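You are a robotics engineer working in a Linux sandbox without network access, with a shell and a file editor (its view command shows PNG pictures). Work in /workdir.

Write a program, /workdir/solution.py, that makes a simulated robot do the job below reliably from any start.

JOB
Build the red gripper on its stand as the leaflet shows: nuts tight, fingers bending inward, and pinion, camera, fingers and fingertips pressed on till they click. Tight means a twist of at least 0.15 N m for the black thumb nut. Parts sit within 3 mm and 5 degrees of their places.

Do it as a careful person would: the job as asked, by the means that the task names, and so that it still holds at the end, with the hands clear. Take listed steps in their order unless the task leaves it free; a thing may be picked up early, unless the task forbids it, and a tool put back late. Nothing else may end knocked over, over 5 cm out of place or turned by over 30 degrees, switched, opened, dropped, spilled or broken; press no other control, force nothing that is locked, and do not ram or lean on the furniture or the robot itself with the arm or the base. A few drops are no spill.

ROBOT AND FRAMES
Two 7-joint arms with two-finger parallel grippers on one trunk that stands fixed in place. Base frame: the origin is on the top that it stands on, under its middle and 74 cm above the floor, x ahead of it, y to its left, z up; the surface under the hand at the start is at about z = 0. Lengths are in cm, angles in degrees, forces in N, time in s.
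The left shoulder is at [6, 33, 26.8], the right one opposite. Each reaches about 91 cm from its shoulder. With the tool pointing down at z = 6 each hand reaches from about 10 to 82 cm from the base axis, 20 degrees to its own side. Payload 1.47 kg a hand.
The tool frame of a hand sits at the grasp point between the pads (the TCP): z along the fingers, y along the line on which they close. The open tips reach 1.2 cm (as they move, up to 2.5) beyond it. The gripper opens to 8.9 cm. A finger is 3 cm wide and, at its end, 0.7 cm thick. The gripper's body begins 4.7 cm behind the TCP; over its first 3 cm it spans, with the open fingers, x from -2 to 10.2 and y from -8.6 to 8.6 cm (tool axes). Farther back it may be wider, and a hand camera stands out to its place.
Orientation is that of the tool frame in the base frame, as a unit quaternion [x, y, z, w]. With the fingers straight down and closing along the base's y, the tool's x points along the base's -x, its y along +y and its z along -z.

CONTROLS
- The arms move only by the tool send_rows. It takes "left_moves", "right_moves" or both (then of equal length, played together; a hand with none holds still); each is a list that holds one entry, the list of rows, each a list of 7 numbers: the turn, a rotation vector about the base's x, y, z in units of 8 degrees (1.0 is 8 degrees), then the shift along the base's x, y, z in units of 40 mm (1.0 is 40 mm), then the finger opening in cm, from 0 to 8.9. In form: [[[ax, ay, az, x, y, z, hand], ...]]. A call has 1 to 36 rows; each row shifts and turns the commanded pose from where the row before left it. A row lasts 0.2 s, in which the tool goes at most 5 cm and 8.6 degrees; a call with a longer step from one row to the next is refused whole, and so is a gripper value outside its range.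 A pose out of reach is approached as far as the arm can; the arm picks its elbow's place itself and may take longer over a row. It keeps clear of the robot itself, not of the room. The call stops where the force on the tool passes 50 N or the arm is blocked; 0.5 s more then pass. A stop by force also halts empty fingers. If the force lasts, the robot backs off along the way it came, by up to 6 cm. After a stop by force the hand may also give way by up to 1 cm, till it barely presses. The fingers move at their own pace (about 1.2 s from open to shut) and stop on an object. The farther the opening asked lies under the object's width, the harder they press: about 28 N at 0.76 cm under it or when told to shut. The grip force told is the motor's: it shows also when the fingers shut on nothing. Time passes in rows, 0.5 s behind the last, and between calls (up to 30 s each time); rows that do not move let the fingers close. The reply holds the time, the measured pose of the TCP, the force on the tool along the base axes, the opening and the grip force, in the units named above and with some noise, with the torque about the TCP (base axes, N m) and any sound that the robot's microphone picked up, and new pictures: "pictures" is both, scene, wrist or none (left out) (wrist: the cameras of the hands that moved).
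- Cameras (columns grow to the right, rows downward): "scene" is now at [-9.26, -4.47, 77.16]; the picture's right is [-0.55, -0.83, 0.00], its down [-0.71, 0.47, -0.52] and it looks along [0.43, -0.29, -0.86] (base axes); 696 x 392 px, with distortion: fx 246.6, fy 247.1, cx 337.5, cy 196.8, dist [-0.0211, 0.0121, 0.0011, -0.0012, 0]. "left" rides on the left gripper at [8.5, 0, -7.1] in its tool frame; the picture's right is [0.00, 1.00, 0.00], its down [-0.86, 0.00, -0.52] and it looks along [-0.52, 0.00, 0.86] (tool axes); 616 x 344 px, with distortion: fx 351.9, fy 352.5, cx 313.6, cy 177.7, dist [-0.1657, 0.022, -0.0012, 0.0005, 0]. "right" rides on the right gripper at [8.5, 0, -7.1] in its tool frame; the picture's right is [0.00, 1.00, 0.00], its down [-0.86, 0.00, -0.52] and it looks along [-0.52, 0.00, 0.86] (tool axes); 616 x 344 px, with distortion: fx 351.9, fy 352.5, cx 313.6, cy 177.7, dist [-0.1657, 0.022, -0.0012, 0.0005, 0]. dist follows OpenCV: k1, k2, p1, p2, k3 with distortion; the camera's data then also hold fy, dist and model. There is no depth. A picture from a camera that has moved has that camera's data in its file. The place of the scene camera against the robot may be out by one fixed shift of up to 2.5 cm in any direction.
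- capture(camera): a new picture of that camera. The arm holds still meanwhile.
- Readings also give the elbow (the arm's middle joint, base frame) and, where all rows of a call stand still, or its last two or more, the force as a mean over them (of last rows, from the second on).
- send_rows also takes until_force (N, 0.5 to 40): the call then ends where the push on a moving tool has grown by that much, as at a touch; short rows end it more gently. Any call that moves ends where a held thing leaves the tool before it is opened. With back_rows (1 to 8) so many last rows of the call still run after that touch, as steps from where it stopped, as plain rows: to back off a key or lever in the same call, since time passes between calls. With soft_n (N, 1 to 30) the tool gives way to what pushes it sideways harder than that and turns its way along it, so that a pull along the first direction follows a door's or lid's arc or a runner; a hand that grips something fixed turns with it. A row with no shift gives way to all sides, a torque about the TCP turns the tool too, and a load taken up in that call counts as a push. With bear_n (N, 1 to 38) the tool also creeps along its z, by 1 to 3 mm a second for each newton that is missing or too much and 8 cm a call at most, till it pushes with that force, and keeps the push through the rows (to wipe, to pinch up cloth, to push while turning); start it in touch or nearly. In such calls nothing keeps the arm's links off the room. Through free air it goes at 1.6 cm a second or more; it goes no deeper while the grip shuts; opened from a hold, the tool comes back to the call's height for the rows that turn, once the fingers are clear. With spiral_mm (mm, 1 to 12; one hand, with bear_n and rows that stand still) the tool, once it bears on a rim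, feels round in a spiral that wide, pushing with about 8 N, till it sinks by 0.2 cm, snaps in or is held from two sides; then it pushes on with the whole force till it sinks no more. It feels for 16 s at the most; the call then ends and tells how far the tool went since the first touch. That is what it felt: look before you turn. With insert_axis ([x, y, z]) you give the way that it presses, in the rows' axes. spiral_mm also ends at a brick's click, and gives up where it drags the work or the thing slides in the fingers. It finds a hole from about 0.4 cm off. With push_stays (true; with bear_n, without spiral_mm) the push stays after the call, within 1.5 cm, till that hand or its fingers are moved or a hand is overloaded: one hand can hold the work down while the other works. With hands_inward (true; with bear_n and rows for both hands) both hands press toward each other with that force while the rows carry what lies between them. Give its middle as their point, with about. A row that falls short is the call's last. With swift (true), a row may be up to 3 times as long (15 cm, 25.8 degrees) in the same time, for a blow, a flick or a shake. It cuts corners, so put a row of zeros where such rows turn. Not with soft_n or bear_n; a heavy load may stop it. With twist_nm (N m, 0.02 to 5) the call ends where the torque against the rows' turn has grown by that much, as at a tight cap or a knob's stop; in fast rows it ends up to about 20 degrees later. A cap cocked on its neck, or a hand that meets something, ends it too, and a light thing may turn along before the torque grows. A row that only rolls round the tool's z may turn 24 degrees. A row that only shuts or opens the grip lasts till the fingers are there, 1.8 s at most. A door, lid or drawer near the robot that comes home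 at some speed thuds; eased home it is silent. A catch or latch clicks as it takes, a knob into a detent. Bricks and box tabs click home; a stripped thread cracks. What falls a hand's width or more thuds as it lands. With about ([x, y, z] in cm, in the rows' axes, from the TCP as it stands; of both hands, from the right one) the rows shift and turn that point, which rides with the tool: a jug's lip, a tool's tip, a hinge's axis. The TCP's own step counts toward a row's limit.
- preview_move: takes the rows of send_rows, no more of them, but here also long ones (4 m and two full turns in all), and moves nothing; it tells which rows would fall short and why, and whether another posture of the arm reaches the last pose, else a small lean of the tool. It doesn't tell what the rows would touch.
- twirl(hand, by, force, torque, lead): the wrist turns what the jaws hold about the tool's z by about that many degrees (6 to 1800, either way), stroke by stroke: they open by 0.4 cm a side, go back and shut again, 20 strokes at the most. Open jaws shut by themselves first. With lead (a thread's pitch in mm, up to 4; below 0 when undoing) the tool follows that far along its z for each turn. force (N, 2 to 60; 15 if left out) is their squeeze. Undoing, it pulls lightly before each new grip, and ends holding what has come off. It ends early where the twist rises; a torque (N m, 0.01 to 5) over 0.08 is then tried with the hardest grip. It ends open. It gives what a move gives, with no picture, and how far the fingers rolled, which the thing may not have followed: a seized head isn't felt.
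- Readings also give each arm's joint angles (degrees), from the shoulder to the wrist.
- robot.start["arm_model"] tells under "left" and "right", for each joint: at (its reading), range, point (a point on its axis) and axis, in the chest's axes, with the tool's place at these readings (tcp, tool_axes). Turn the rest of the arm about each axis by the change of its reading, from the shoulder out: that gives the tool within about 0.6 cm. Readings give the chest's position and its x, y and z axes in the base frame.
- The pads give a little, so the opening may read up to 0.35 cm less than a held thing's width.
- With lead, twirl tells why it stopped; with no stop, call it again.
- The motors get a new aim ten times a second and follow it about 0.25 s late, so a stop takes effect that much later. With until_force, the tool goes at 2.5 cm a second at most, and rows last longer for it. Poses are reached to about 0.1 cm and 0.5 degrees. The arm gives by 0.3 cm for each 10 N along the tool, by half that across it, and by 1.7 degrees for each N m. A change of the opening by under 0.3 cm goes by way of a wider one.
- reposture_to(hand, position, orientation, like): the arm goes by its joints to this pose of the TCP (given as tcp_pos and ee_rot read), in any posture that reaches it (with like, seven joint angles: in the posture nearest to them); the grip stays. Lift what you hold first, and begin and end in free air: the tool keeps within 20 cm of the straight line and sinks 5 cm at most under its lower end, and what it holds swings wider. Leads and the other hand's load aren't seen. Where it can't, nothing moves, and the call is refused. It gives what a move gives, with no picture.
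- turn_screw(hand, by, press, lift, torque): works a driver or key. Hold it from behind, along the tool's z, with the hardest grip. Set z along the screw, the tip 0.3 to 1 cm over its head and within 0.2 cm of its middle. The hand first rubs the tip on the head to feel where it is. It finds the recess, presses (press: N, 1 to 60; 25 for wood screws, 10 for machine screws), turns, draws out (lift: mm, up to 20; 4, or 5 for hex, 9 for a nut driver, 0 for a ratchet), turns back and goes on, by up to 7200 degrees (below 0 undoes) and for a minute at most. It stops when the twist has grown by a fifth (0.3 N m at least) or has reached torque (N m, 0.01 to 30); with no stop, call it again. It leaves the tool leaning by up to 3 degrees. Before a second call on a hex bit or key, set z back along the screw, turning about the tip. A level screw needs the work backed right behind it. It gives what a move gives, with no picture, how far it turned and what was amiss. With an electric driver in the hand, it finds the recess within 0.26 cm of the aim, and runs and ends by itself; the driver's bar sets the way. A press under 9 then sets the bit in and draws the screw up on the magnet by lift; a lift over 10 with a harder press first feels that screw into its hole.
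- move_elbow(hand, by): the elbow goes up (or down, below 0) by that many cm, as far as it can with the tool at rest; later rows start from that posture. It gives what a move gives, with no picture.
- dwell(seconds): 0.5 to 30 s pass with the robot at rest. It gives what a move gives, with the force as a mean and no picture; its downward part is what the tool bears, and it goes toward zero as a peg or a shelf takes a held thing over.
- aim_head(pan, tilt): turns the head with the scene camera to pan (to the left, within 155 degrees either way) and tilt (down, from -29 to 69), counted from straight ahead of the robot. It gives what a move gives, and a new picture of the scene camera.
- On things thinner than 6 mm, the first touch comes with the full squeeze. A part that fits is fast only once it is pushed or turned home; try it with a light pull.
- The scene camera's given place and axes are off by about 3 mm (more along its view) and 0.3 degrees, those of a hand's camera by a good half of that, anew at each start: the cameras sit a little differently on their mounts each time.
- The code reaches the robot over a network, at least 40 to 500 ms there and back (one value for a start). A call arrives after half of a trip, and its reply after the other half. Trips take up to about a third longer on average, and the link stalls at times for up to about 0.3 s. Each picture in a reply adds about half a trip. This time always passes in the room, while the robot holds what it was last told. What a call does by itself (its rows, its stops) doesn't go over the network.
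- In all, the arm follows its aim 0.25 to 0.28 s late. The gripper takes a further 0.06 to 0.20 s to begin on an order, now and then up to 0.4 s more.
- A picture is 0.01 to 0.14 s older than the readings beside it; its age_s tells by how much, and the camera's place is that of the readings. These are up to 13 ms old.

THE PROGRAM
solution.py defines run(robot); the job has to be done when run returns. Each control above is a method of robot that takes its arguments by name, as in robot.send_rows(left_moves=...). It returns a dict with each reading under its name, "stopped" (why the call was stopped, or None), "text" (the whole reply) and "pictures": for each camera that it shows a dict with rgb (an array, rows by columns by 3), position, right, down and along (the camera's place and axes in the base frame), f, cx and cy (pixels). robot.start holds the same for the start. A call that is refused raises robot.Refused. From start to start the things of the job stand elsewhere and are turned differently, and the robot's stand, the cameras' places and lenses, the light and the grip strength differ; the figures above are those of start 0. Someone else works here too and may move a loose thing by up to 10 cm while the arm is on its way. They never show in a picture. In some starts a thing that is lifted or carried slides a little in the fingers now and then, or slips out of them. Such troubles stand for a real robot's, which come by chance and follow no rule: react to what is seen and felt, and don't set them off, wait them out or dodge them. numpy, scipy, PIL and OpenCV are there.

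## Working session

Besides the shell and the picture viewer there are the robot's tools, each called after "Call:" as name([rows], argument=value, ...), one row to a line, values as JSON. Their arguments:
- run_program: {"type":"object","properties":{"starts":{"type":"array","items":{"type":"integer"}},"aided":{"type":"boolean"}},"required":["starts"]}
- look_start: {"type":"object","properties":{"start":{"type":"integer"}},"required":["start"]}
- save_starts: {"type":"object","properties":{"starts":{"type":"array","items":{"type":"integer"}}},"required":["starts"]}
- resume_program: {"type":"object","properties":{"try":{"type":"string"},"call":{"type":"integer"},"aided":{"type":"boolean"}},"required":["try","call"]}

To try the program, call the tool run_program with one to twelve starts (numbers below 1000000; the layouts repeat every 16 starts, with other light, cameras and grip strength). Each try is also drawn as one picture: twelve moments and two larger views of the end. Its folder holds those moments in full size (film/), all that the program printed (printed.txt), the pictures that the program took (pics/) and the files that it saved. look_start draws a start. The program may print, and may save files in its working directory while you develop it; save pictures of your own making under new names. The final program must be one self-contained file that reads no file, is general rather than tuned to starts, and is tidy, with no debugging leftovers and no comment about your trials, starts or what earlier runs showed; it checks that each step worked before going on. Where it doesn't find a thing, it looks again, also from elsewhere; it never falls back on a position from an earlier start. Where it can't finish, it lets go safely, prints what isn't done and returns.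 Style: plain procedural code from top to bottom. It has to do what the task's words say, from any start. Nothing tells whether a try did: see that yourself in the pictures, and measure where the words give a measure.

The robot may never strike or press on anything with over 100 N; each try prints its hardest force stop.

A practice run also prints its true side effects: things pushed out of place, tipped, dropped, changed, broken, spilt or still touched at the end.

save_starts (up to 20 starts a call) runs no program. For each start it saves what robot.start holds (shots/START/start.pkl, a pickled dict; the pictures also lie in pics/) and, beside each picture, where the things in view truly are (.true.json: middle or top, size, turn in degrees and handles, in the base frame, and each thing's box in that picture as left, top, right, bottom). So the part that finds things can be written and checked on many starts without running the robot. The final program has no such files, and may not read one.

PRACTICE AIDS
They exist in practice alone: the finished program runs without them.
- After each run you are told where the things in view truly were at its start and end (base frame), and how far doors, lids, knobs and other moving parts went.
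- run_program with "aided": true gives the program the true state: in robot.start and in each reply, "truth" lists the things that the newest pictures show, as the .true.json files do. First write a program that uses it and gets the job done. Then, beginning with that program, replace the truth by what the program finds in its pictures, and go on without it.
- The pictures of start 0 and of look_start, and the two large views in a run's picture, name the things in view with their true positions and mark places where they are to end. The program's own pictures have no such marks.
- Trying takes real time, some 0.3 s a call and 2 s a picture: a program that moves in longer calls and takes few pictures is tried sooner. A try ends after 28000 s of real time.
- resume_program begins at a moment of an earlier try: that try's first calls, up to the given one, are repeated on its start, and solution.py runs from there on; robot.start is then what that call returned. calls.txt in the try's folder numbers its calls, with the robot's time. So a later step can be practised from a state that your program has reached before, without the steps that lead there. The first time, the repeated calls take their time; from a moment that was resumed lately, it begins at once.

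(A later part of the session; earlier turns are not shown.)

Call:
run_program(starts=[244,245,246,247,248,249,250,251,252,253,254,255])

```text
start 244: the program ran to its end; ended at 1502 s after 549 calls; force stops 0; side effects: none; picture: runs/039_start244/film.png
truly, at the start (base frame, cm): servo motor middle [20.9, -0.3, 2.5], turned -135.0 degrees; motor driver middle [39.4, 46.0, 1.6], turned -92.0 degrees; spacer sleeve middle [38.8, 17.6, 1.1], turned -47.0 degrees; spacer sleeve middle [29.2, 29.9, 1.1], turned -62.0 degrees; guide deck middle [2.4, 48.2, 0.8], turned -116.0 degrees; slotted cover middle [36.2, -1.0, 0.7], turned -79.0 degrees; toothed slider middle [43.5, -14.4, 1.6], turned -29.0 degrees; black thumb nut middle [34.3, 26.9, 1.0], turned 77.0 degrees; black thumb nut middle [11.7, -10.1, 1.0], turned 14.0 degrees; black thumb nut middle [32.2, -17.5, 1.0], turned -39.0 degrees; black thumb nut middle [18.3, -13.7, 1.0], turned 125.0 degrees; brass pinion middle [38.3, 28.6, 0.5], turned 179.0 degrees; gripper finger middle [17.1, 10.5, 2.9], turned 109.0 degrees; rubber fingertip middle [12.7, 12.4, 1.0], turned -5.0 degrees; gripper finger middle [21.3, -7.9, 2.9], turned -83.0 degrees; rubber fingertip middle [10.6, -0.9, 1.0], turned 3.0 degrees
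truly, at the end (base frame, cm): servo motor middle [24.4, 18.1, 4.9], turned 90.0 degrees; motor driver middle [24.4, 13.4, 4.0], turned -90.0 degrees; spacer sleeve middle [21.2, 23.2, 4.9], turned 17.0 degrees; spacer sleeve middle [27.5, 23.2, 4.9], turned -120.0 degrees; spacer sleeve middle [27.4, 10.8, 4.9], turned -146.0 degrees; spacer sleeve middle [21.2, 10.8, 4.9], turned -38.0 degrees; guide deck middle [34.2, 38.0, 0.8], turned 150.0 degrees; slotted cover middle [36.2, -1.0, 0.7], turned -79.0 degrees; toothed slider middle [43.5, -14.4, 1.6], turned -29.0 degrees; black thumb nut middle [34.3, 26.9, 1.0], turned 77.0 degrees; black thumb nut middle [11.7, -10.1, 1.0], turned 14.0 degrees; black thumb nut middle [32.2, -17.5, 1.0], turned -39.0 degrees; black thumb nut middle [18.3, -13.7, 1.0], turned 125.0 degrees; brass pinion middle [38.3, 28.6, 0.5], turned 179.0 degrees; gripper finger middle [17.1, 10.5, 2.9], turned 109.0 degrees; rubber fingertip middle [12.7, 12.4, 1.0], turned -5.0 degrees
Not done: these parts are not on the stand: deck, pinion, slider, slider, cover, nut, nut, nut, nut, camera, finger, finger, fingertip, fingertip

start 245: the program ran to its end; ended at 1674 s after 571 calls; force stops 0; side effects: none; picture: runs/039_start245/film.png
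truly, at the start (base frame, cm): servo motor middle [47.1, 57.0, 2.5], turned 152.0 degrees; motor driver middle [50.5, 48.9, 1.6], turned 43.0 degrees; spacer sleeve middle [35.1, 27.8, 1.1], turned 84.0 degrees; spacer sleeve middle [34.6, 44.8, 1.1], turned -6.0 degrees; spacer sleeve middle [21.9, 26.1, 1.1], turned -110.0 degrees; spacer sleeve middle [26.4, 22.5, 1.1], turned -105.0 degrees; guide deck middle [47.2, 26.8, 0.8], turned -148.0 degrees; slotted cover middle [15.4, 6.4, 0.7], turned -146.0 degrees; toothed slider middle [55.6, 39.7, 1.6], turned 82.0 degrees; toothed slider middle [4.1, 15.0, 1.6], turned 52.0 degrees; black thumb nut middle [5.5, -16.0, 1.0], turned -26.0 degrees; black thumb nut middle [34.3, 0.5, 1.0], turned 82.0 degrees; black thumb nut middle [21.6, 17.5, 1.0], turned -177.0 degrees; black thumb nut middle [6.3, -8.1, 1.0], turned -110.0 degrees; brass pinion middle [39.7, 16.2, 0.5], turned 37.0 degrees; gripper finger middle [28.4, 28.6, 2.9], turned -175.0 degrees
truly, at the end (base frame, cm): spacer sleeve middle [35.8, 18.3, 4.9], turned 76.0 degrees; spacer sleeve middle [31.4, 22.6, 4.9], turned -81.0 degrees; spacer sleeve middle [27.0, 9.5, 4.9], turned 175.0 degrees; guide deck middle [29.3, 16.1, 6.8], turned -135.0 degrees; slotted cover middle [29.2, 16.0, 8.3], turned -135.0 degrees; toothed slider middle [28.8, 14.8, 8.1], turned 44.0 degrees; black thumb nut middle [22.6, 13.9, 9.4], turned -91.0 degrees; black thumb nut middle [35.8, 18.2, 9.4], turned 8.0 degrees; black thumb nut middle [27.0, 9.5, 9.4], turned -159.0 degrees; black thumb nut middle [31.4, 22.6, 9.4], turned -25.0 degrees; gripper finger middle [31.4, 18.3, 11.4], turned -134.0 degrees; rubber fingertip middle [30.9, 17.7, 13.9], turned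 -135.0 degrees; gripper finger middle [27.0, 13.9, 11.4], turned 45.0 degrees; rubber fingertip middle [27.5, 14.5, 13.9], turned 46.0 degrees; palm camera middle [29.2, 16.0, 9.2], turned -118.0 degrees
The gripper is built.

start 246: the program ran to its end; ended at 1748 s after 594 calls; force stops 0; side effects: none; picture: runs/039_start246/film.png
truly, at the start (base frame, cm): servo motor middle [15.6, -25.3, 2.5], turned 1.0 degrees; motor driver middle [21.3, -14.6, 1.6], turned 106.0 degrees; spacer sleeve middle [42.8, -18.2, 1.1], turned -10.0 degrees; spacer sleeve middle [21.2, -5.6, 1.1], turned 180.0 degrees; spacer sleeve middle [35.1, 10.8, 1.1], turned -138.0 degrees; spacer sleeve middle [7.0, -3.3, 1.1], turned 57.0 degrees; guide deck middle [33.0, -8.8, 0.8], turned -102.0 degrees; slotted cover middle [31.7, -44.8, 0.7], turned -121.0 degrees; toothed slider middle [20.9, 9.1, 1.6], turned -180.0 degrees; toothed slider middle [24.8, -66.1, 1.6], turned 116.0 degrees; black thumb nut middle [34.2, -67.0, 1.0], turned -26.0 degrees; black thumb nut middle [35.5, -58.2, 1.0], turned 127.0 degrees; black thumb nut middle [22.9, -57.4, 1.0], turned 38.0 degrees; black thumb nut middle [20.6, -38.5, 1.0], turned 142.0 degrees; brass pinion middle [18.0, -20.3, 0.5], turned -169.0 degrees; gripper finger middle [37.4, -26.0, 2.9], turned 136.0 degrees
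truly, at the end (base frame, cm): spacer sleeve middle [32.4, -34.2, 4.9], turned 74.0 degrees; spacer sleeve middle [32.4, -21.8, 4.9], turned -180.0 degrees; guide deck middle [29.4, -28.0, 6.8], turned -90.0 degrees; slotted cover middle [29.3, -28.0, 8.3], turned -90.0 degrees; toothed slider middle [30.0, -29.2, 8.1], turned 90.0 degrees; black thumb nut middle [26.2, -21.8, 9.4], turned 46.0 degrees; black thumb nut middle [32.4, -34.2, 9.4], turned 161.0 degrees; black thumb nut middle [26.2, -34.2, 9.4], turned 59.0 degrees; black thumb nut middle [32.4, -21.8, 9.4], turned -112.0 degrees; gripper finger middle [29.3, -24.7, 11.4], turned -91.0 degrees; rubber fingertip middle [29.3, -25.5, 13.9], turned -91.0 degrees; gripper finger middle [29.4, -31.2, 11.4], turned 89.0 degrees; rubber fingertip middle [29.4, -30.4, 13.9], turned 89.0 degrees; palm camera middle [29.3, -28.0, 9.2], turned -4.0 degrees; folded orange t-shirt middle [-18.5, 95.0, 3.1], turned 1.0 degrees; folded orange t-shirt middle [-18.9, 95.3, 1.0], turned -1.0 degrees
The gripper is built.

start 247: the program ran to its end; ended at 1784 s after 605 calls; force stops 0; side effects: none; picture: runs/039_start247/film.png
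truly, at the start (base frame, cm): servo motor middle [17.8, 19.5, 2.5], turned 63.0 degrees; motor driver middle [31.2, 46.5, 1.6], turned -32.0 degrees; spacer sleeve middle [65.3, 22.7, 1.1], turned 146.0 degrees; spacer sleeve middle [20.7, 25.4, 1.1], turned -84.0 degrees; spacer sleeve middle [26.0, 29.5, 1.1], turned -98.0 degrees; spacer sleeve middle [42.1, 23.6, 1.1], turned 162.0 degrees; guide deck middle [51.9, 21.3, 0.8], turned -129.0 degrees; slotted cover middle [9.0, -16.6, 0.7], turned 50.0 degrees; toothed slider middle [39.7, 33.9, 1.6], turned -65.0 degrees; toothed slider middle [26.4, -18.6, 1.6], turned -42.0 degrees; black thumb nut middle [33.5, 1.4, 1.0], turned -169.0 degrees; black thumb nut middle [13.4, 10.5, 1.0], turned -27.0 degrees; black thumb nut middle [19.6, -12.3, 1.0], turned -39.0 degrees; black thumb nut middle [36.7, 10.4, 1.0], turned -127.0 degrees; brass pinion middle [43.6, 37.9, 0.5], turned -98.0 degrees; gripper finger middle [17.3, 7.1, 2.9], turned -117.0 degrees
truly, at the end (base frame, cm): motor driver middle [26.7, 13.5, 4.0], turned -135.0 degrees; spacer sleeve middle [35.8, 18.3, 4.9], turned -69.0 degrees; spacer sleeve middle [27.0, 9.5, 4.9], turned 73.0 degrees; guide deck middle [29.2, 16.0, 6.8], turned -135.0 degrees; slotted cover middle [29.2, 16.1, 8.3], turned 45.0 degrees; black thumb nut middle [31.4, 22.6, 9.4], turned -81.0 degrees; black thumb nut middle [35.8, 18.2, 9.4], turned -11.0 degrees; black thumb nut middle [22.6, 13.9, 9.4], turned -153.0 degrees; black thumb nut middle [27.0, 9.5, 9.4], turned 154.0 degrees; gripper finger middle [31.4, 18.3, 11.4], turned -135.0 degrees; rubber fingertip middle [27.6, 14.4, 13.9], turned 45.0 degrees; gripper finger middle [27.0, 13.8, 11.4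], turned 45.0 degrees; rubber fingertip middle [30.9, 17.8, 13.9], turned -137.0 degrees; palm camera middle [29.2, 16.1, 9.2], turned -173.0 degrees
The gripper is built.

start 248: the program ran to its end; ended at 2097 s after 672 calls; force stops 0; side effects: none; picture: runs/039_start248/film.png
truly, at the start (base frame, cm): servo motor middle [58.1, 20.1, 2.5], turned 54.0 degrees; motor driver middle [29.5, 39.5, 1.6], turned 37.0 degrees; spacer sleeve middle [56.9, 47.0, 1.1], turned 108.0 degrees; spacer sleeve middle [20.9, 16.5, 1.1], turned 176.0 degrees; spacer sleeve middle [41.0, 9.9, 1.1], turned 47.0 degrees; spacer sleeve middle [41.7, 21.4, 1.1], turned -110.0 degrees; guide deck middle [52.4, 25.2, 0.8], turned -135.0 degrees; slotted cover middle [18.6, -5.4, 0.7], turned -149.0 degrees; toothed slider middle [34.5, 56.1, 1.6], turned 96.0 degrees; toothed slider middle [-9.0, 5.4, 1.6], turned 48.0 degrees; black thumb nut middle [25.3, 7.0, 1.0], turned 100.0 degrees; black thumb nut middle [-1.3, -14.8, 1.0], turned 103.0 degrees; black thumb nut middle [15.5, 24.6, 1.0], turned -161.0 degrees; black thumb nut middle [29.1, -23.1, 1.0], turned 78.0 degrees; brass pinion middle [33.4, 33.5, 0.5], turned -180.0 degrees; gripper finger middle [5.5, 20.2, 2.9], turned -129.0 degrees
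truly, at the end (base frame, cm): spacer sleeve middle [26.9, 9.5, 4.9], turned -28.0 degrees; spacer sleeve middle [22.6, 13.9, 4.9], turned 45.0 degrees; guide deck middle [29.2, 16.0, 6.8], turned -135.0 degrees; slotted cover middle [29.3, 16.1, 8.3], turned -135.0 degrees; toothed slider middle [28.8, 14.7, 8.1], turned 45.0 degrees; black thumb nut middle [22.6, 13.9, 9.4], turned -14.0 degrees; black thumb nut middle [27.0, 9.5, 9.4], turned 76.0 degrees; black thumb nut middle [35.8, 18.2, 9.4], turned -129.0 degrees; black thumb nut middle [31.4, 22.6, 9.4], turned -150.0 degrees; gripper finger middle [27.0, 13.8, 11.4], turned 46.0 degrees; rubber fingertip middle [27.6, 14.4, 13.9], turned 47.0 degrees; gripper finger middle [31.5, 18.3, 11.4], turned -136.0 degrees; rubber fingertip middle [31.0, 17.7, 13.9], turned -136.0 degrees; palm camera middle [29.3, 16.1, 9.2], turned 93.0 degrees
The gripper is built.

start 249: the program ran to its end; ended at 2021 s after 635 calls; force stops 0; side effects: none; picture: runs/039_start249/film.png
truly, at the start (base frame, cm): servo motor middle [11.1, -20.0, 2.5], turned -74.0 degrees; motor driver middle [21.7, -7.7, 1.6], turned -151.0 degrees; spacer sleeve middle [23.6, -23.0, 1.1], turned -159.0 degrees; spacer sleeve middle [27.7, -26.2, 1.1], turned -142.0 degrees; spacer sleeve middle [36.4, -32.4, 1.1], turned -153.0 degrees; spacer sleeve middle [34.6, -22.9, 1.1], turned 82.0 degrees; guide deck middle [41.4, -22.3, 0.8], turned 90.0 degrees; slotted cover middle [39.9, -56.9, 0.7], turned -100.0 degrees; toothed slider middle [17.3, 3.5, 1.6], turned 66.0 degrees; toothed slider middle [38.6, -44.3, 1.6], turned 82.0 degrees; black thumb nut middle [30.9, -80.2, 1.0], turned -123.0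 degrees; black thumb nut middle [22.8, -44.4, 1.0], turned 115.0 degrees; black thumb nut middle [16.7, -73.2, 1.0], turned 89.0 degrees; black thumb nut middle [27.7, -55.3, 1.0], turned -41.0 degrees; brass pinion middle [5.9, -23.6, 0.5], turned -90.0 degrees; gripper finger middle [23.9, -64.0, 2.9], turned 88.0 degrees
truly, at the end (base frame, cm): spacer sleeve middle [32.4, -44.2, 4.9], turned 140.0 degrees; spacer sleeve middle [26.2, -44.2, 4.9], turned 111.0 degrees; guide deck middle [29.2, -38.0, 6.8], turned 90.0 degrees; slotted cover middle [29.3, -38.1, 8.3], turned -90.0 degrees; black thumb nut middle [26.2, -31.8, 9.4], turned -75.0 degrees; black thumb nut middle [32.4, -31.8, 9.4], turned 49.0 degrees; black thumb nut middle [26.2, -44.2, 9.4], turned 155.0 degrees; black thumb nut middle [32.4, -44.2, 9.4], turned -3.0 degrees; gripper finger middle [29.4, -34.9, 11.4], turned -89.0 degrees; rubber fingertip middle [29.4, -35.7, 13.9], turned -90.0 degrees; gripper finger middle [29.3, -41.2, 11.4], turned 90.0 degrees; rubber fingertip middle [29.3, -40.4, 13.9], turned -91.0 degrees; palm camera middle [29.3, -38.1, 9.2], turned 91.0 degrees; folded orange t-shirt middle [-18.5, 85.0, 3.1], turned 1.0 degrees; folded orange t-shirt middle [-18.9, 85.3, 1.0], turned -1.0 degrees
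The gripper is built.

start 250: the program ran to its end; ended at 1769 s after 590 calls; force stops 0; side effects: none; picture: runs/039_start250/film.png
truly, at the start (base frame, cm): servo motor middle [20.4, 32.6, 2.5], turned -127.0 degrees; motor driver middle [24.1, 25.3, 1.6], turned -11.0 degrees; spacer sleeve middle [44.9, 25.4, 1.1], turned -33.0 degrees; spacer sleeve middle [40.5, 2.9, 1.1], turned 111.0 degrees; spacer sleeve middle [22.3, 18.7, 1.1], turned 101.0 degrees; spacer sleeve middle [53.3, 42.9, 1.1], turned -148.0 degrees; guide deck middle [32.2, 40.0, 0.8], turned -14.0 degrees; slotted cover middle [26.0, -1.4, 0.7], turned -79.0 degrees; toothed slider middle [49.7, 18.4, 1.6], turned -107.0 degrees; toothed slider middle [9.2, -6.6, 1.6], turned -21.0 degrees; black thumb nut middle [28.6, -18.7, 1.0], turned -141.0 degrees; black thumb nut middle [2.2, -12.0, 1.0], turned 77.0 degrees; black thumb nut middle [0.7, 20.2, 1.0], turned 19.0 degrees; black thumb nut middle [34.1, 11.0, 1.0], turned 1.0 degrees; brass pinion middle [52.6, 27.5, 0.5], turned -56.0 degrees; gripper finger middle [17.6, 13.8, 2.9], turned 26.0 degrees
truly, at the end (base frame, cm): motor driver middle [26.6, 13.5, 4.0], turned 46.0 degrees; spacer sleeve middle [35.8, 18.2, 4.9], turned -1.0 degrees; spacer sleeve middle [22.7, 13.9, 4.9], turned 117.0 degrees; spacer sleeve middle [31.4, 22.7, 4.9], turned 86.0 degrees; spacer sleeve middle [27.1, 9.5, 4.9], turned 113.0 degrees; guide deck middle [29.2, 16.1, 6.8], turned 45.0 degrees; slotted cover middle [29.2, 16.1, 8.3], turned -135.0 degrees; toothed slider middle [28.9, 14.8, 8.1], turned 44.0 degrees; black thumb nut middle [35.8, 18.2, 9.4], turned -67.0 degrees; black thumb nut middle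 [27.0, 9.5, 9.4], turned 51.0 degrees; black thumb nut middle [22.6, 13.9, 9.4], turned 163.0 degrees; black thumb nut middle [31.4, 22.6, 9.4], turned 70.0 degrees; gripper finger middle [27.0, 13.9, 11.4], turned 44.0 degrees; rubber fingertip middle [27.6, 14.4, 13.9], turned -137.0 degrees; gripper finger middle [31.6, 18.3, 11.4], turned -135.0 degrees; rubber fingertip middle [31.0, 17.7, 13.9], turned -136.0 degrees
The gripper is built.

start 251: the program ran to its end; ended at 1041 s after 324 calls; force stops 0; side effects: none; picture: runs/039_start251/film.png
truly, at the start (base frame, cm): motor driver middle [36.5, 18.4, 1.6], turned 75.0 degrees; spacer sleeve middle [28.2, 40.6, 1.1], turned -104.0 degrees; spacer sleeve middle [17.5, 8.1, 1.1], turned -109.0 degrees; spacer sleeve middle [23.5, 29.5, 1.1], turned -11.0 degrees; guide deck middle [33.0, 29.9, 0.8], turned 110.0 degrees; slotted cover middle [29.1, -2.8, 0.7], turned -68.0 degrees; toothed slider middle [30.1, -23.3, 1.6], turned 94.0 degrees; black thumb nut middle [8.3, -22.0, 1.0], turned 92.0 degrees; black thumb nut middle [30.7, 11.3, 1.0], turned -10.0 degrees; black thumb nut middle [4.2, 8.8, 1.0], turned 116.0 degrees; black thumb nut middle [42.5, -5.3, 1.0], turned 122.0 degrees; brass pinion middle [10.3, 26.1, 0.5], turned -155.0 degrees; gripper finger middle [10.7, 20.6, 2.9], turned -103.0 degrees; rubber fingertip middle [6.9, -16.4, 1.0], turned 152.0 degrees; gripper finger middle [18.6, -6.0, 2.9], turned 177.0 degrees; rubber fingertip middle [21.7, -16.0, 1.0], turned 132.0 degrees
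truly, at the end (base frame, cm): servo motor middle [24.4, 18.0, 4.9], turned -90.0 degrees; motor driver middle [24.3, 13.4, 4.0], turned 90.0 degrees; spacer sleeve middle [21.2, 10.8, 4.9], turned 33.0 degrees; spacer sleeve middle [21.3, 23.2, 4.9], turned -3.0 degrees; guide deck middle [24.3, 17.0, 6.8], turned 90.0 degrees; slotted cover middle [29.1, -2.8, 0.7], turned -68.0 degrees; toothed slider middle [21.7, 49.1, 1.6], turned -149.0 degrees; toothed slider middle [30.1, -23.3, 1.6], turned 94.0 degrees; black thumb nut middle [8.3, -22.0, 1.0], turned 92.0 degrees; black thumb nut middle [4.2, 8.8, 1.0], turned 116.0 degrees; black thumb nut middle [42.5, -5.3, 1.0], turned 122.0 degrees; brass pinion middle [0.7, 27.6, 0.5], turned -163.0 degrees; gripper finger middle [34.0, 35.8, 2.9], turned -60.0 degrees; rubber fingertip middle [6.9, -16.4, 1.0], turned 152.0 degrees; gripper finger middle [18.6, -6.0, 2.9], turned 177.0 degrees; rubber fingertip middle [21.7, -16.0, 1.0], turned 132.0 degrees
Not done: these parts are not on the stand: pinion, slider, slider, cover, nut, nut, nut, nut, camera, finger, finger, fingertip, fingertip

start 252: the program ran to its end; ended at 1828 s after 622 calls; force stops 0; side effects: none; picture: runs/039_start252/film.png
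truly, at the start (base frame, cm): servo motor middle [39.1, 33.9, 2.5], turned 140.0 degrees; motor driver middle [27.8, 27.9, 1.6], turned -172.0 degrees; spacer sleeve middle [38.5, 21.5, 1.1], turned 63.0 degrees; spacer sleeve middle [38.1, 7.0, 1.1], turned 8.0 degrees; spacer sleeve middle [34.0, 50.2, 1.1], turned 128.0 degrees; guide deck middle [14.1, 15.8, 0.8], turned 90.0 degrees; slotted cover middle [31.8, -7.9, 0.7], turned -130.0 degrees; toothed slider middle [30.7, 37.8, 1.6], turned 136.0 degrees; toothed slider middle [12.6, -18.7, 1.6], turned 101.0 degrees; black thumb nut middle [36.0, 16.6, 1.0], turned -160.0 degrees; black thumb nut middle [19.5, 3.5, 1.0], turned -46.0 degrees; black thumb nut middle [43.1, 4.7, 1.0], turned -24.0 degrees; black thumb nut middle [23.4, -28.2, 1.0], turned -16.0 degrees; gripper finger middle [35.7, -33.5, 2.9], turned 143.0 degrees; rubber fingertip middle [42.4, -10.8, 1.0], turned 123.0 degrees; gripper finger middle [42.0, -20.4, 2.9], turned 126.0 degrees
truly, at the end (base frame, cm): spacer sleeve middle [32.4, 5.7, 4.9], turned -44.0 degrees; spacer sleeve middle [32.4, 18.2, 4.9], turned 83.0 degrees; spacer sleeve middle [26.2, 5.8, 4.9], turned 129.0 degrees; spacer sleeve middle [26.2, 18.2, 4.9], turned 90.0 degrees; guide deck middle [29.3, 11.9, 6.8], turned 90.0 degrees; slotted cover middle [29.3, 12.0, 8.3], turned -90.0 degrees; toothed slider middle [30.0, 10.7, 8.1], turned 90.0 degrees; black thumb nut middle [26.2, 18.2, 9.4], turned -87.0 degrees; black thumb nut middle [32.4, 18.2, 9.4], turned 175.0 degrees; black thumb nut middle [26.2, 5.8, 9.4], turned -68.0 degrees; black thumb nut middle [32.4, 5.8, 9.4], turned -154.0 degrees; gripper finger middle [29.3, 15.2, 11.4], turned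 -90.0 degrees; rubber fingertip middle [29.3, 14.4, 13.9], turned 90.0 degrees; gripper finger middle [29.3, 8.8, 11.4], turned 91.0 degrees; rubber fingertip middle [29.3, 9.6, 13.9], turned -89.0 degrees; palm camera middle [29.3, 12.0, 9.2], turned 64.0 degrees
The gripper is built.

start 253: the program ran to its end; ended at 940 s after 427 calls; force stops 0; side effects: none; picture: runs/039_start253/film.png
truly, at the start (base frame, cm): servo motor middle [22.5, -13.3, 2.5], turned -83.0 degrees; motor driver middle [38.7, -23.6, 1.6], turned 71.0 degrees; spacer sleeve middle [35.9, 9.3, 1.1], turned 152.0 degrees; spacer sleeve middle [19.5, -6.4, 1.1], turned 171.0 degrees; spacer sleeve middle [28.4, -16.9, 1.1], turned 90.0 degrees; spacer sleeve middle [13.8, -12.9, 1.1], turned -3.0 degrees; guide deck middle [35.0, -8.0, 0.8], turned -89.0 degrees; slotted cover middle [40.2, -48.8, 0.7], turned -85.0 degrees; toothed slider middle [10.6, -5.8, 1.6], turned 63.0 degrees; toothed slider middle [27.1, -57.7, 1.6], turned 166.0 degrees; black thumb nut middle [20.7, -48.9, 1.0], turned -53.0 degrees; black thumb nut middle [41.8, -35.0, 1.0], turned 60.0 degrees; black thumb nut middle [28.4, -48.3, 1.0], turned -103.0 degrees; gripper finger middle [34.9, -61.8, 2.9], turned -26.0 degrees; rubber fingertip middle [51.8, -51.5, 1.0], turned 45.0 degrees; gripper finger middle [30.6, -39.8, 2.9], turned -35.0 degrees
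truly, at the end (base frame, cm): servo motor middle [29.3, -27.0, 4.9], turned -90.0 degrees; spacer sleeve middle [26.2, -34.2, 4.9], turned 107.0 degrees; spacer sleeve middle [26.2, -21.8, 4.9], turned 43.0 degrees; guide deck middle [29.3, -28.0, 6.8], turned -90.0 degrees; slotted cover middle [40.2, -48.8, 0.7], turned -85.0 degrees; toothed slider middle [28.6, -26.6, 8.2], turned -90.0 degrees; toothed slider middle [27.1, -57.7, 1.6], turned 166.0 degrees; black thumb nut middle [13.1, -22.9, 1.0], turned -115.0 degrees; black thumb nut middle [20.7, -48.9, 1.0], turned -53.0 degrees; black thumb nut middle [41.8, -35.0, 1.0], turned 60.0 degrees; brass pinion middle [29.3, -28.0, 7.1], turned -98.0 degrees; gripper finger middle [34.9, -61.8, 2.9], turned -26.0 degrees; rubber fingertip middle [51.8, -51.5, 1.0], turned 45.0 degrees; gripper finger middle [30.6, -39.8, 2.9], turned -35.0 degrees; rubber fingertip middle [38.5, -66.7, 1.0], turned -18.0 degrees; palm camera middle [37.2, -19.6, 0.8], turned 15.0 degrees
Not done: these parts are not on the stand: slider, cover, nut, nut, nut, nut, camera, finger, finger, fingertip, fingertip

start 254: the program ran to its end; ended at 2023 s after 663 calls; force stops 0; side effects: none; picture: runs/039_start254/film.png
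truly, at the start (base frame, cm): servo motor middle [5.7, 14.5, 2.5], turned -93.0 degrees; motor driver middle [10.7, 7.9, 1.6], turned -105.0 degrees; spacer sleeve middle [10.3, 2.2, 1.1], turned 153.0 degrees; spacer sleeve middle [28.0, 40.4, 1.1], turned 164.0 degrees; spacer sleeve middle [36.9, 14.5, 1.1], turned 89.0 degrees; spacer sleeve middle [-3.2, 21.4, 1.1], turned 87.0 degrees; guide deck middle [21.1, 25.1, 0.8], turned -105.0 degrees; slotted cover middle [28.6, -15.8, 0.7], turned -159.0 degrees; toothed slider middle [5.0, -15.1, 1.6], turned 98.0 degrees; black thumb nut middle [-1.4, 10.7, 1.0], turned 168.0 degrees; black thumb nut middle [17.2, -34.9, 1.0], turned 148.0 degrees; black thumb nut middle [35.8, 7.2, 1.0], turned 17.0 degrees; black thumb nut middle [22.7, -6.7, 1.0], turned -176.0 degrees; gripper finger middle [23.0, -29.0, 2.9], turned 76.0 degrees; rubber fingertip middle [10.7, -21.2, 1.0], turned 166.0 degrees; gripper finger middle [36.8, -26.4, 2.9], turned -87.0 degrees
truly, at the end (base frame, cm): spacer sleeve middle [22.4, 0.8, 4.9], turned 170.0 degrees; spacer sleeve middle [22.4, 13.2, 4.9], turned 48.0 degrees; guide deck middle [19.4, 7.0, 6.8], turned 90.0 degrees; slotted cover middle [19.3, 6.9, 8.3], turned -90.0 degrees; toothed slider middle [18.7, 8.3, 8.1], turned -90.0 degrees; black thumb nut middle [22.4, 0.8, 9.4], turned -61.0 degrees; black thumb nut middle [16.2, 0.8, 9.4], turned -134.0 degrees; black thumb nut middle [16.2, 13.2, 9.4], turned -166.0 degrees; black thumb nut middle [22.4, 13.2, 9.4], turned -84.0 degrees; gripper finger middle [19.4, 3.9, 11.4], turned 91.0 degrees; rubber fingertip middle [19.3, 4.7, 13.9], turned 92.0 degrees; gripper finger middle [19.3, 10.2, 11.4], turned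 -90.0 degrees; rubber fingertip middle [19.3, 9.4, 13.9], turned 90.0 degrees; palm camera middle [19.3, 6.9, 9.2], turned 29.0 degrees; output flange middle [15.3, 70.0, 2.5], turned -78.0 degrees; small bearing middle [13.8, 94.0, 0.4], turned -90.0 degrees
The gripper is built.

start 255: the program ran to its end; ended at 2512 s after 801 calls; force stops 0; side effects: gb bearing tipped; gb bearing was pushed out of place; picture: runs/039_start255/film.png
truly, at the start (base frame, cm): servo motor middle [29.6, 3.1, 2.5], turned 175.0 degrees; motor driver middle [35.3, 24.0, 1.6], turned -107.0 degrees; spacer sleeve middle [43.6, 25.4, 1.1], turned 99.0 degrees; spacer sleeve middle [47.1, 18.8, 1.1], turned 82.0 degrees; spacer sleeve middle [61.0, 43.0, 1.1], turned 159.0 degrees; spacer sleeve middle [13.3, 22.2, 1.1], turned 23.0 degrees; guide deck middle [35.6, 45.0, 0.8], turned 106.0 degrees; slotted cover middle [18.6, -25.2, 0.7], turned 18.0 degrees; toothed slider middle [47.9, 28.1, 1.6], turned -54.0 degrees; toothed slider middle [18.4, 17.1, 1.6], turned 68.0 degrees; black thumb nut middle [27.5, 32.0, 1.0], turned -27.0 degrees; black thumb nut middle [-6.9, -6.0, 1.0], turned 174.0 degrees; black thumb nut middle [31.3, 9.1, 1.0], turned 65.0 degrees; black thumb nut middle [8.4, -10.2, 1.0], turned -132.0 degrees; brass pinion middle [46.9, 37.9, 0.5], turned 129.0 degrees; gripper finger middle [46.3, 12.1, 2.9], turned -31.0 degrees
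truly, at the end (base frame, cm): servo motor middle [29.9, 16.9, 4.9], turned 45.0 degrees; motor driver middle [26.7, 13.6, 4.0], turned -135.0 degrees; spacer sleeve middle [35.8, 18.2, 4.9], turned -173.0 degrees; spacer sleeve middle [31.4, 22.6, 4.9], turned -151.0 degrees; spacer sleeve middle [27.0, 9.4, 4.9], turned -24.0 degrees; spacer sleeve middle [11.8, 27.8, 0.7], turned 18.0 degrees; guide deck middle [35.6, 45.0, 0.8], turned 106.0 degrees; slotted cover middle [18.6, -25.2, 0.7], turned 18.0 degrees; toothed slider middle [47.9, 28.1, 1.6], turned -54.0 degrees; toothed slider middle [18.4, 17.1, 1.6], turned 68.0 degrees; black thumb nut middle [27.5, 32.0, 1.0], turned -27.0 degrees; black thumb nut middle [-6.9, -6.0, 1.0], turned 174.0 degrees; black thumb nut middle [31.3, 9.0, 1.0], turned 65.0 degrees; black thumb nut middle [8.4, -10.2, 1.0], turned -132.0 degrees; brass pinion middle [46.9, 37.9, 0.5], turned 129.0 degrees; gripper finger middle [46.3, 12.1, 2.9], turned -31.0 degrees
Not done: these parts are not on the stand: sleeve, deck, pinion, slider, slider, cover, nut, nut, nut, nut, camera, finger, finger, fingertip, fingertip
```

```bash
cd /workdir; cat dev/ls.sh; for s in 244 251 253 255; do echo "=== $s"; grep -a -n "step\|LOST\|SLID" runs/039_start$s/log.txt | cut -c1-120 | tail -14; done
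```

```text
#!/bin/bash
# ls.sh run from_time to_time [max] [extra filter]
awk -v a=$2 -v b=$3 '$1>=a && $1<=b' /workdir/runs/$1/log.txt | grep -v "  stand \|  load \|REFUSED\|likeliest\|  seen \|  down False\|  built \|STOP send_rows stopped in row 2" | grep -v "${5:-zzzz}" | sed -E 's/([0-9]\.[0-9]{2})[0-9]/\1/g; s/ +/ /g; s/np.float64//g' | cut -c1-135 | head -${4:-50}
=== 244
162:704 #280 SLID False [-0.036  0.001 -1.014  0.    -0.437 -0.   ] 0.643
196:818 #318 SLID False [ 0.099 -0.     0.227  0.    -3.796 -0.   ] 0.424
199:832 #320 SLID False [ 0.067 -0.     0.215 -0.    -3.922 -0.   ] 0.377
202:843 #322 SLID False [ 0.089  0.     0.198 -0.    -0.22  -0.   ] 0.406
206:877 #325 SLID False [ 0.131 -0.     0.242 -0.    -3.461  0.   ] 0.582
248:1004 #370 SLID False [-0.011 -0.     0.316  0.     9.085  0.   ] 0.304
251:1022 #375 SLID False [ 0.108  0.     0.281 -0.     4.211 -0.   ] 0.357
273:1109 #400 SLID False [ 0.054  0.     0.161  0.     2.27  -0.   ] 0.641
291:1160 #415 SLID False [-0.053 -0.     0.062  0.     3.959  0.   ] 0.357
352:1358 #493 SLID False [-0.002  0.    -0.201  0.     0.342 -0.   ] 0.656
=== 251
=== 253
=== 255
40:232 #109 LOST sleeve [14.467 19.11   9.574]
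```

```bash
cd /workdir; L=runs/039_start244/log.txt; n=$(grep -a -n "fetch deck" $L | head -1 | cut -d: -f1); tail -n +$n $L | grep -av "  stand \|jump\|  seen" | cut -c1-170 | head -70
```

```text
490 #194 fetch deck left [ 2.19  47.494] 0.000 1.173 (0 0 0 0 0) [-66  -5 -35 163 172 -21 151] True 15.002 2.561
528 #210   down False [-0.037  0.008  0.034]
529 #211   grip 5.000 28.200 (0.000 0.100 -0.100)
529 #212   load deck [-0.021  0.014  0.    -0.     0.    -0.075] 0.580
533 #213 bring [24.214 16.851 15.458] [ 42 -34   0 172   0  43 131] 1.945 2.412
535 #215 REFUSED reposture_to it found no way there; nothing moved
544 #220   load deck [0.004 0.    0.    0.    0.    0.   ] 0.609
546 #222   load deck [ 0.002  0.     0.     0.     0.    -0.   ] 0.596
551 #223   sink 4 [-0.015 -0.008  1.428] (0.100 0.000 0.800) (-0.010 -0.020 -0.010) True 
569 #224   spiral [-0.005 -0.018  1.348]  (left joints allow a turn about the tool's z of: [350.0, -90.0] the left tool went since the first touch: [-0.03, 0.01, -0.05])
569 #225   load deck [0.004 0.    0.    0.    0.    0.   ] 0.476
572 #227   load deck [0.006 0.    0.    0.    0.    0.   ] 0.462
574 #229   load deck [0.004 0.    0.    0.    0.    0.   ] 0.462
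579 #230   sink 4 [0.024 0.009 1.369] (-0.200 0.900 0.800) (0.060 0.020 -0.010) True 
596 #231   spiral [ 0.114 -0.011  1.279]  (left joints allow a turn about the tool's z of: [350.0, -90.0] the left tool went since the first touch: [0.06, 0.03, -0.05])
596 #232   load deck [ 0.004  0.     0.     0.     0.    -0.   ] 0.409
602 #234 set down deck [34. 38.  0.] 0.000 0.000 [-10  -9   0 166   0  23 110] -2.419 -17.765
606 #237   load deck [ 0.006  0.     0.     0.     0.    -0.   ] 0.394
612 #238   down True [ 0.01  -0.017  0.07 ]
616 #240 fetch deck left [34. 38.] 0.000 1.300 (0 0 0 0 0) [-10  -7   0 167   0  21 110] True 4.258 4.000
627 #244   down False [-0.044 -0.003 -0.035]
629 #245   grip 5.000 27.700 (-0.100 -0.100 -0.400)
629 #246   load deck [ 0.015  0.027  0.    -0.     0.    -0.005] 0.537
632 #247 bring [24.155 16.908 14.671] [ 42 -33   0 172   0  40 131] 2.214 1.972
635 #250   load deck [ 0.003  0.     0.     0.     0.    -0.   ] 0.560
638 #252   load deck [ 0.002  0.     0.     0.     0.    -0.   ] 0.551
642 #253   sink 4 [-0.017 -0.003  1.416] (-0.400 -0.600 1.600) (0.040 0.000 0.040) True 
649 #254 STOP send_rows stopped in row 2 (left hand): it sank and bears again, or is held from two sides; the commanded pose is now the measured one
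649 #254   spiral [ 0.033 -0.003  1.396]  (left joints allow a turn about the tool's z of: [350.0, -90.0] the left tool went since the first touch: [0.01, 0.03, 0.0] stop
649 #255   load deck [ 0.012 -0.     0.     0.     0.    -0.   ] 0.500
652 #257   load deck [ 0.01 -0.    0.    0.    0.   -0.  ] 0.498
654 #259   load deck [ 0.009 -0.     0.     0.     0.    -0.   ] 0.485
659 #260   sink 4 [0.033 0.043 1.426] (-0.500 1.000 1.400) (0.040 0.010 0.050) True 
664 #261 STOP send_rows stopped in row 2 (left hand): it sank and bears again, or is held from two sides; the commanded pose is now the measured one
664 #261   spiral [-0.027 -0.057  1.416]  (left joints allow a turn about the tool's z of: [350.0, -80.0] the left tool went since the first touch: [-0.1, -0.06, 0.01] st
664 #262   load deck [ 0.01 -0.    0.    0.    0.   -0.  ] 0.502
669 #264 set down deck [34. 38.  0.] 0.000 0.000 [-10  -7   0 167   1  20  19] -2.423 -17.731
674 #267   load deck [ 0.021  0.     0.    -0.     0.    -0.   ] 0.508
680 #268   down True [ 0.042 -0.018 -0.013]
684 #270 fetch deck left [34. 38.] 0.000 1.300 (0 0 0 0 0) [-10  -7   0 167   0  21  20] True 4.249 4.000
695 #274   down False [0.092 0.017 0.006]
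696 #275   grip 5.010 28.400 (-2.100 -0.300 5.300)
696 #276   load deck [ 0.056  0.012  0.    -0.     0.    -0.202] 0.535
700 #277 bring [24.209 16.821 14.715] [ 42 -32   0 172   0  41 -49] 2.089 2.013
704 #280   load deck [-0.085  0.    -0.     0.    -0.     0.   ] 0.305
704 #280 SLID False [-0.036  0.001 -1.014  0.    -0.437 -0.   ] 0.643
715 #281 bring [24.236 16.905 15.728] [ 41 -35   0 171   1  43 -49] 1.896 2.572
716 #283   load deck [ 0.     0.001 -0.     0.     0.    -0.   ] 0.655
718 #285   load deck [-0.  0. -0.  0.  0. -0.] 0.651
723 #286   sink 4 [ 0.023 -0.029  1.44 ] (0.600 -0.500 -0.100) (0.020 -0.010 -0.040) True 
734 #287 STOP send_rows stopped in row 2 (left hand): it sank and bears again, or is held from two sides; the commanded pose is now the measured one
734 #287   spiral [0.083 0.101 1.46 ]  (left joints allow a turn about the tool's z of: [170.0, -270.0] the left tool went since the first touch: [0.02, 0.14, 0.0] stoppe
734 #288   load deck [-0.015  0.    -0.     0.    -0.    -0.   ] 0.612
738 #290   load deck [-0.015  0.    -0.     0.    -0.     0.   ] 0.626
740 #292   load deck [-0.015  0.    -0.     0.    -0.     0.   ] 0.624
744 #293   sink 4 [ 0.012 -0.025  1.438] (0.100 -0.100 -0.200) (0.000 -0.010 0.020) True 
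754 #294 STOP send_rows stopped in row 2 (left hand): it sank and bears again, or is held from two sides; the commanded pose is now the measured one
754 #294   spiral [-0.038 -0.035  1.388]  (left joints allow a turn about the tool's z of: [180.0, -270.0] the left tool went since the first touch: [-0.08, 0.01, -0.03] 
754 #295   load deck [-0.014  0.    -0.     0.    -0.     0.   ] 0.620
759 #297 set down deck [34. 38.  0.] 0.000 0.000 [ -10  -10    0  166    0   24 -160] -2.483 -17.729
765 #300   load deck [-0.01  0.   -0.    0.   -0.   -0.  ] 0.601
770 #301   down True [ 0.069 -0.005  0.041]
775 #303 fetch deck left [34. 38.] 0.000 1.300 (0 0 0 0 0) [ -10   -7    0  167    0   21 -160] True 4.271 4.000
784 #307   down False [ 0.059 -0.029  0.035]
786 #308   grip 5.000 28.000 (-0.300 0.000 0.600)
786 #309   load deck [-0.017  0.029  0.    -0.     0.    -0.112] 0.489
789 #310 bring [24.239 16.928 14.753] [ 41 -33   0 172   0  41 -49] 2.134 2.011
794 #313   load deck [ 0. -0.  0. -0.  0. -0.] 0.493
796 #315   load deck [ 0. -0.  0. -0.  0. -0.] 0.501
800 #316   sink 4 [ 0.02  -0.024  2.326] (-0.100 -0.300 -1.800) (-0.020 0.010 -0.010) True 
```

```bash
cd /workdir; for s in 244 255; do echo "=== $s"; L=runs/039_start$s/log.txt; n=$(grep -a -n "fetch servo" $L | head -1 | cut -d: -f1); tail -n +$n $L | grep -av "  stand \|jump" | cut -c1-170 | head -15; done; grep -n "TWO_WAY\b.*=\|^TWO_WAY\|END_MARKS =\|REVERSIBLE =\|POCKETED =" src/*.py; grep -n -A6 '"servo"' src/20_models.py | head -30; grep -a "askew" runs/039_*/log.txt | cut -c10-90
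```

```text
=== 244
183 #69 fetch servo left [20.998 -0.723] 0.000 1.162 (0 0 0 0 0) [ 66   3   0 150   0  28 111] True 8.089 3.260
203 #78   seen (([20.722 -0.414] 1.119 0.676))
210 #79   down False [-0.024 -0.013  0.029]
212 #80   grip 2.210 27.500 (0.200 0.800 -0.100)
212 #81   load servo [ 0.003  0.025 -0.     0.     0.     0.205] 0.432
215 #82 bring [24.251 17.874 16.605] [ 40 -30   0 174   0  36 -51] 3.659 0.672
220 #85   load servo [-0.016 -0.    -0.    -0.     0.     0.   ] 0.450
223 #87   load servo [-0.016  0.    -0.    -0.    -0.     0.   ] 0.431
227 #88   sink 4 [ 0.035 -0.023  1.221] (-0.500 1.100 -0.700) (-0.010 -0.010 0.020) True 
234 #89 STOP send_rows stopped in row 2 (left hand): it sank and bears again, or is held from two sides; the commanded pose is now the measured one
234 #89   spiral [0.025 0.187 0.041]  (left joints allow a turn about the tool's z of: [170.0, -210.0] the left tool went since the first touch: [0.0, 0.19, 0.03] stopped
238 #92   built servo [ 0.001  0.024 -0.     1.016] 0.389
252 #99   askew? servo 0.433 0.378 25.828 0.182
252 #99   fastened True True
252 #99 === STEP 2 sleeve cpu 56.366
=== 255
146 #65 fetch servo left [29.758  3.204] 0.000 1.260 (0 0 0 0 0) [ 51   5   0 147   0  28  47] True 5.069 1.585
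161 #74   seen (([29.374  3.105] 0.993 0.648))
166 #75   down False [0.015 0.019 0.007]
168 #76   grip 2.200 25.300 (0.400 0.100 -0.300)
168 #77   load servo [ 0.018  0.033 -0.    -0.     0.     0.143] 0.508
170 #78 bring [29.731 16.713 16.587] [  34  -17    0  165    0   32 -101] 2.402 0.640
174 #81   load servo [-0.008  0.    -0.    -0.     0.     0.   ] 0.486
176 #83   load servo [-0.007  0.    -0.    -0.     0.    -0.   ] 0.466
181 #84   sink 4 [0.058 0.    0.03 ] (-0.100 0.100 0.000) (-0.010 -0.020 -0.020) True 
184 #87   built servo [-0.013 -0.019  0.     0.396] 0.396
194 #94   askew? servo 0.345 0.464 17.939 0.382
194 #94   fastened True True
194 #94 === STEP 2 sleeve cpu 57.251
194 #94 fetch sleeve left [12.863 22.173] 0.000 1.364 (0 0 -30 0 0) [ 58 -15   0 170   0  55   0] False 19.164 0.727
222 #104   seen (([13.032 22.269] 1.093 0.672))
src/20_models.py:60:TWO_WAY = ("driver", "deck", "cover", "fingertip")
src/20_models.py:62:POCKETED = ("driver", "servo")
src/20_models.py:63:REVERSIBLE = ("sleeve", "pinion")
src/20_models.py:75:END_MARKS = {"fingertip": [((0, 0, -1), ring(1, 0)[::3] * [0.6, 0.88, 1], ring(1, 0) * [0.2, 0.45, 1], (2, 0, 0))],
32:    "servo": shape([box(-1.98, 1.98, -1.08, 1.08, 0, 3.36), prism(circle(0.3, 1, 0, 12), 3.36, 5.0)],
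33-                   [loop(rectangle(-1.98, 1.98, -1.08, 1.08), z) for z in (0.66, 2.56)]),
34-    "sleeve": tube(0.69, 2.19, 0.33),
35-    "deck": shape(eared_plate(0, 0.6) + [prism(circle(0.73, x, y, 20), 0.6, 1.58) for x, y in STUDS]
36-                  + [prism(side * rectangle(-5.2, 5.2, 2.17, 2.5), 0.6, 1.56) for side in (1, -1)],
37-                  [loop(circle(0.3, x, y, 12), z) for x, y in STUDS for z in (0, 1.58)]
38-                  + [loop(circle(0.49, corners=16), z) for z in (0, 0.6)], 0.25),
--
58:GUIDES = {"servo": shape([prism(circle(0.31, 1, 0, 20), 4.0, 4.9, circle(0.22, 1, 0, 20))], spacing=0.05)}
59-ROUND = ("sleeve", "pinion", "nut", "camera", "brass nut")
60-TWO_WAY = ("driver", "deck", "cover", "fingertip")
61-PLATES = ("deck", "cover")
62:POCKETED = ("driver", "servo")
63-REVERSIBLE = ("sleeve", "pinion")
64-CLICKING = ("pinion", "camera", "finger", "fingertip")
65-SLIDING = ("slider", "finger", "fingertip")
66:TINTS = {"driver": ("green", "grey"), "servo": ("purple", "dark"), "sleeve": ("grey",), "deck": ("grey",),
67-         "pinion": ("yellow",), "slider": ("yellow",), "cover": ("red",), "nut": ("dark",), "camera": ("grey",),
68-         "finger": ("red",), "fingertip": ("dark",), "brass nut": ("yellow",)}
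69-# Two rings on a part's top, and the bounds of how much brighter the first is than the second.
70-CONTRASTS = {"nut": [(ring(0.62, 1.96), ring(0.08, 1.96), 0.12, 9), (ring(0.55, 1.96), ring(0.8, 1.96), -0.25, 0.25)],
71-             "camera": [(ring(0.47, 1.53), ring(0.85, 1.53), 0.55, 9), (ring(0.98, 1.45), ring(0.85, 1.53), -9, 0.08)],
72-             "sleeve": [(ring(0.5, 2.19), ring(0.08, 2.19), 0.2, 9), (ring(0.5, 2.19), ring(0.95, 2.19), -0.25, 0.9)],
start244/log.txt:183 #69   askew? driver 0.752 0.735 2.140 0.096
start244/log.txt:252 #99   askew? servo 0.433 0.378 25.828 0.182
start245/log.txt:158 #70   askew? driver 0.724 0.723 1.364 0.095
start245/log.txt:211 #99   askew? servo 0.507 0.487 5.893 0.368
start246/log.txt:152 #68   askew? driver 0.618 0.640 2.756 0.030
start246/log.txt:228 #109   askew? servo 0.422 0.453 4.709 -0.102
start247/log.txt:176 #66   askew? driver 0.591 0.596 1.565 0.042
start247/log.txt:262 #113   askew? servo 0.393 0.466 17.969 0.234
start248/log.txt:150 #66   askew? driver 0.688 0.700 1.768 0.066
start248/log.txt:203 #94   askew? servo 0.430 0.471 0.676 -0.131
start249/log.txt:174 #68   askew? driver 0.748 0.771 1.693 0.072
start249/log.txt:270 #112   askew? servo 0.522 0.548 1.266 -0.069
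start250/log.txt:165 #69   askew? driver 0.574 0.570 0.458 0.034
start250/log.txt:226 #103   askew? servo 0.396 0.434 18.133 0.250
start251/log.txt:151 #66   askew? driver 0.749 0.764 1.002 0.057
start251/log.txt:203 #96   askew? servo 0.454 0.446 7.853 0.071
start252/log.txt:166 #76   askew? driver 0.687 0.695 4.342 0.257
start252/log.txt:226 #106   askew? servo 0.442 0.419 7.539 0.109
start253/log.txt:131 #62   askew? driver 0.686 0.700 0.891 0.092
start253/log.txt:177 #93   askew? servo 0.444 0.451 1.258 -0.073
start254/log.txt:164 #69   askew? driver 0.680 0.678 0.743 0.087
start254/log.txt:233 #102   askew? servo 0.503 0.485 1.464 -0.039
start255/log.txt:146 #65   askew? driver 0.663 0.664 0.379 0.076
start255/log.txt:194 #94   askew? servo 0.345 0.464 17.939 0.382
```

```bash
cd /workdir; L=runs/039_start253/log.txt; n=$(grep -a -n "fetch slider" $L | head -1 | cut -d: -f1); tail -n +$n $L | grep -av "  stand \|jump\|  load\|STOP" | cut -c1-150 | head -44; echo; tail -8 $L | cut -c1-150
```

```text
505 #256 fetch slider right [ 9.037 -7.501] 0.000 1.199 (0 0 0 0 0) [  83  -16    0  172    0   24 -160] True 11.424 0.514
524 #266   seen (([ 9.098 -7.507] 1.151 0.705))
529 #267   down False [-0.063 -0.02   0.   ]
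531 #268   grip 1.180 27.600 (-1.200 -0.400 0.700)
533 #270 bring [ 29.362 -24.384  15.894] [ 20 -35   0 170   0  45 -70] 2.291 0.750
537 #273   built deck [0.007 0.01  0.    0.027] 0.761
537 #273   built pinion [0. 0. 0. 0.] 0.000
541 #276   sink 2 [0.044 0.074 0.951] (-1.000 0.000 0.100) (0.010 0.000 -0.010) True 
546 #277   sink 2 [-0.056  0.044  0.021] (-1.300 -0.400 0.000) (0.000 0.040 0.020) True 
549 #280   built slider [-0.08  -0.044 -0.     0.777] 0.770
549 #280   fastened True True
549 #280 === STEP 9 slider cpu 134.930
555 #283   peer slider [ 39.75 -43.     0.  ] True
561 #286   peer slider [ -1. -38.   1.] True
570 #290   peer slider [46.15  9.55  0.  ] True
570 #290   peer slider [ 71. -35.   1.] False
570 #290   peer slider [ 71. -41.   1.] False
570 #290   peer slider [ 74. -29.   1.] False
570 #290   peer slider [ 74. -23.   1.] False
570 #290   peer slider [ 74. -38.   1.] False
570 #290   peer slider [ 74. -17.   1.] False
574 #292   peer slider [-1.  7.  1.] True
574 #292   peer slider [ 74. -44.   1.] False
574 #292   peer slider [ 74. -11.   1.] False
588 #298   peer slider [25.05 35.65  0.  ] True
596 #301   peer slider [ 39.75 -43.     0.  ] True
599 #303   peer slider [ 49.75 -42.5    0.  ] True
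605 #306   peer slider [ 50.5  -33.25   0.  ] True
609 #308   peer slider [ 50.149 -38.265   0.   ] True
613 #310   peer slider [ 51.5 -25.5   0. ] True
706 #354   peer slider [ 40.058 -43.751   0.   ] True
711 #356   peer slider [46.    9.75  0.  ] True
711 #356   astray? slider [43.913 10.754  3.802] [-0.103  0.955 -0.278] 0.927 0.469 1 30
723 #358   peer slider [43.913 10.754  3.802] True
723 #358   astray? slider [45.581 10.763  4.963] [-0.025 -0.95  -0.31 ] 0.807 0.502 2 30
735 #360   peer slider [45.581 10.763  4.963] True
735 #360   astray? slider [45.503 10.427  5.211] [ 0.142 -0.938 -0.316] 0.751 0.517 3 30
749 #362   peer slider [45.503 10.427  5.211] True
749 #362   astray? slider [45.821 10.219  5.968] [ 0.154 -0.935 -0.32 ] 0.729 0.533 4 30
768 #365   peer slider [ 49.75 -42.     0.  ] True
768 #365   peer slider [ 71. -35.   1.] False
768 #365   peer slider [ 71. -41.   1.] False
768 #365   peer slider [ 74. -29.   1.] False
768 #365   peer slider [ 74. -23.   1.] False

768 #365   peer slider [ 74. -17.   1.] False
768 #365   peer slider [ 74. -44.   1.] False
768 #365   peer slider [ 74. -11.   1.] False
784 #367   peer slider [ 50.25 -37.25   0.  ] True
796 #369   peer slider [ 50.75 -32.75   0.  ] True
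810 #372   peer slider [38.   32.75  0.  ] True
827 #376   peer slider [ 40.058 -43.751   0.   ] True
940 #427 END
```

```bash
cd /workdir; sed -n '/^def recognise/,$p' src/55_find.py | head -190; cat dev/rv.py | head -30
```

```text
exec(open('/workdir/dev/lib.py').read())
import zlib,time
np.set_printoptions(precision=3,suppress=True,linewidth=200)
def views(run):
    out={}
    for name in glob.glob(f'/workdir/runs/{run}/views*.pkl'):
        f=open(name,'rb')
        while True:
            try: d=pickle.load(f)
            except Exception: break
            out[d['n']]=d
    return out
def vw(d):
    v=dict(d['view']); v['rgb']=cv2.imdecode(v['rgb'],1); v['tone']=cv2.GaussianBlur(np.sqrt(v['rgb'].astype(np.float32)+10),(0,0),0.6); return v
def state(run,step):
    w,steps=state0(run,step); w.favoured=None; return w,steps
def state0(run,step):
    w,steps,n,_=pickle.loads(zlib.decompress(open(glob.glob(f'/workdir/runs/{run}/cp{step}_*.pkl')[0],'rb').read())); return w,steps
def zoom(v,P,half,size=300,gamma=.75):
    uv=project(v,np.array(P,float)); k=size/2/(half*v['focal'][0]/norm(v['pose'][:3,3]-P)); M=np.array([[-k,0,size/2+k*uv[0]],[0,-k,size/2+k*uv[1]]])
    return np.uint8(255*(cv2.warpAffine(v['rgb'][:,:,::-1],M,(size,size),flags=cv2.INTER_CUBIC)/255.)**gamma),M
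def show(run,ns,cols=2,over=True):
    V=views(run); ims=[]
    for n in ns:
        d=V[n]; v=vw(d); im=v['rgb'][:,:,::-1].copy()
        if over:
            for k,p,b in d['things']:
                if not b: draw(v,SHAPES[k],p,im,r=6)
        im=im[::-1,::-1].copy(); cv2.putText(im,f'{run} #{n}',(3,14),0,.5,(0,0,255),1); ims.append(im)
    return ims
```

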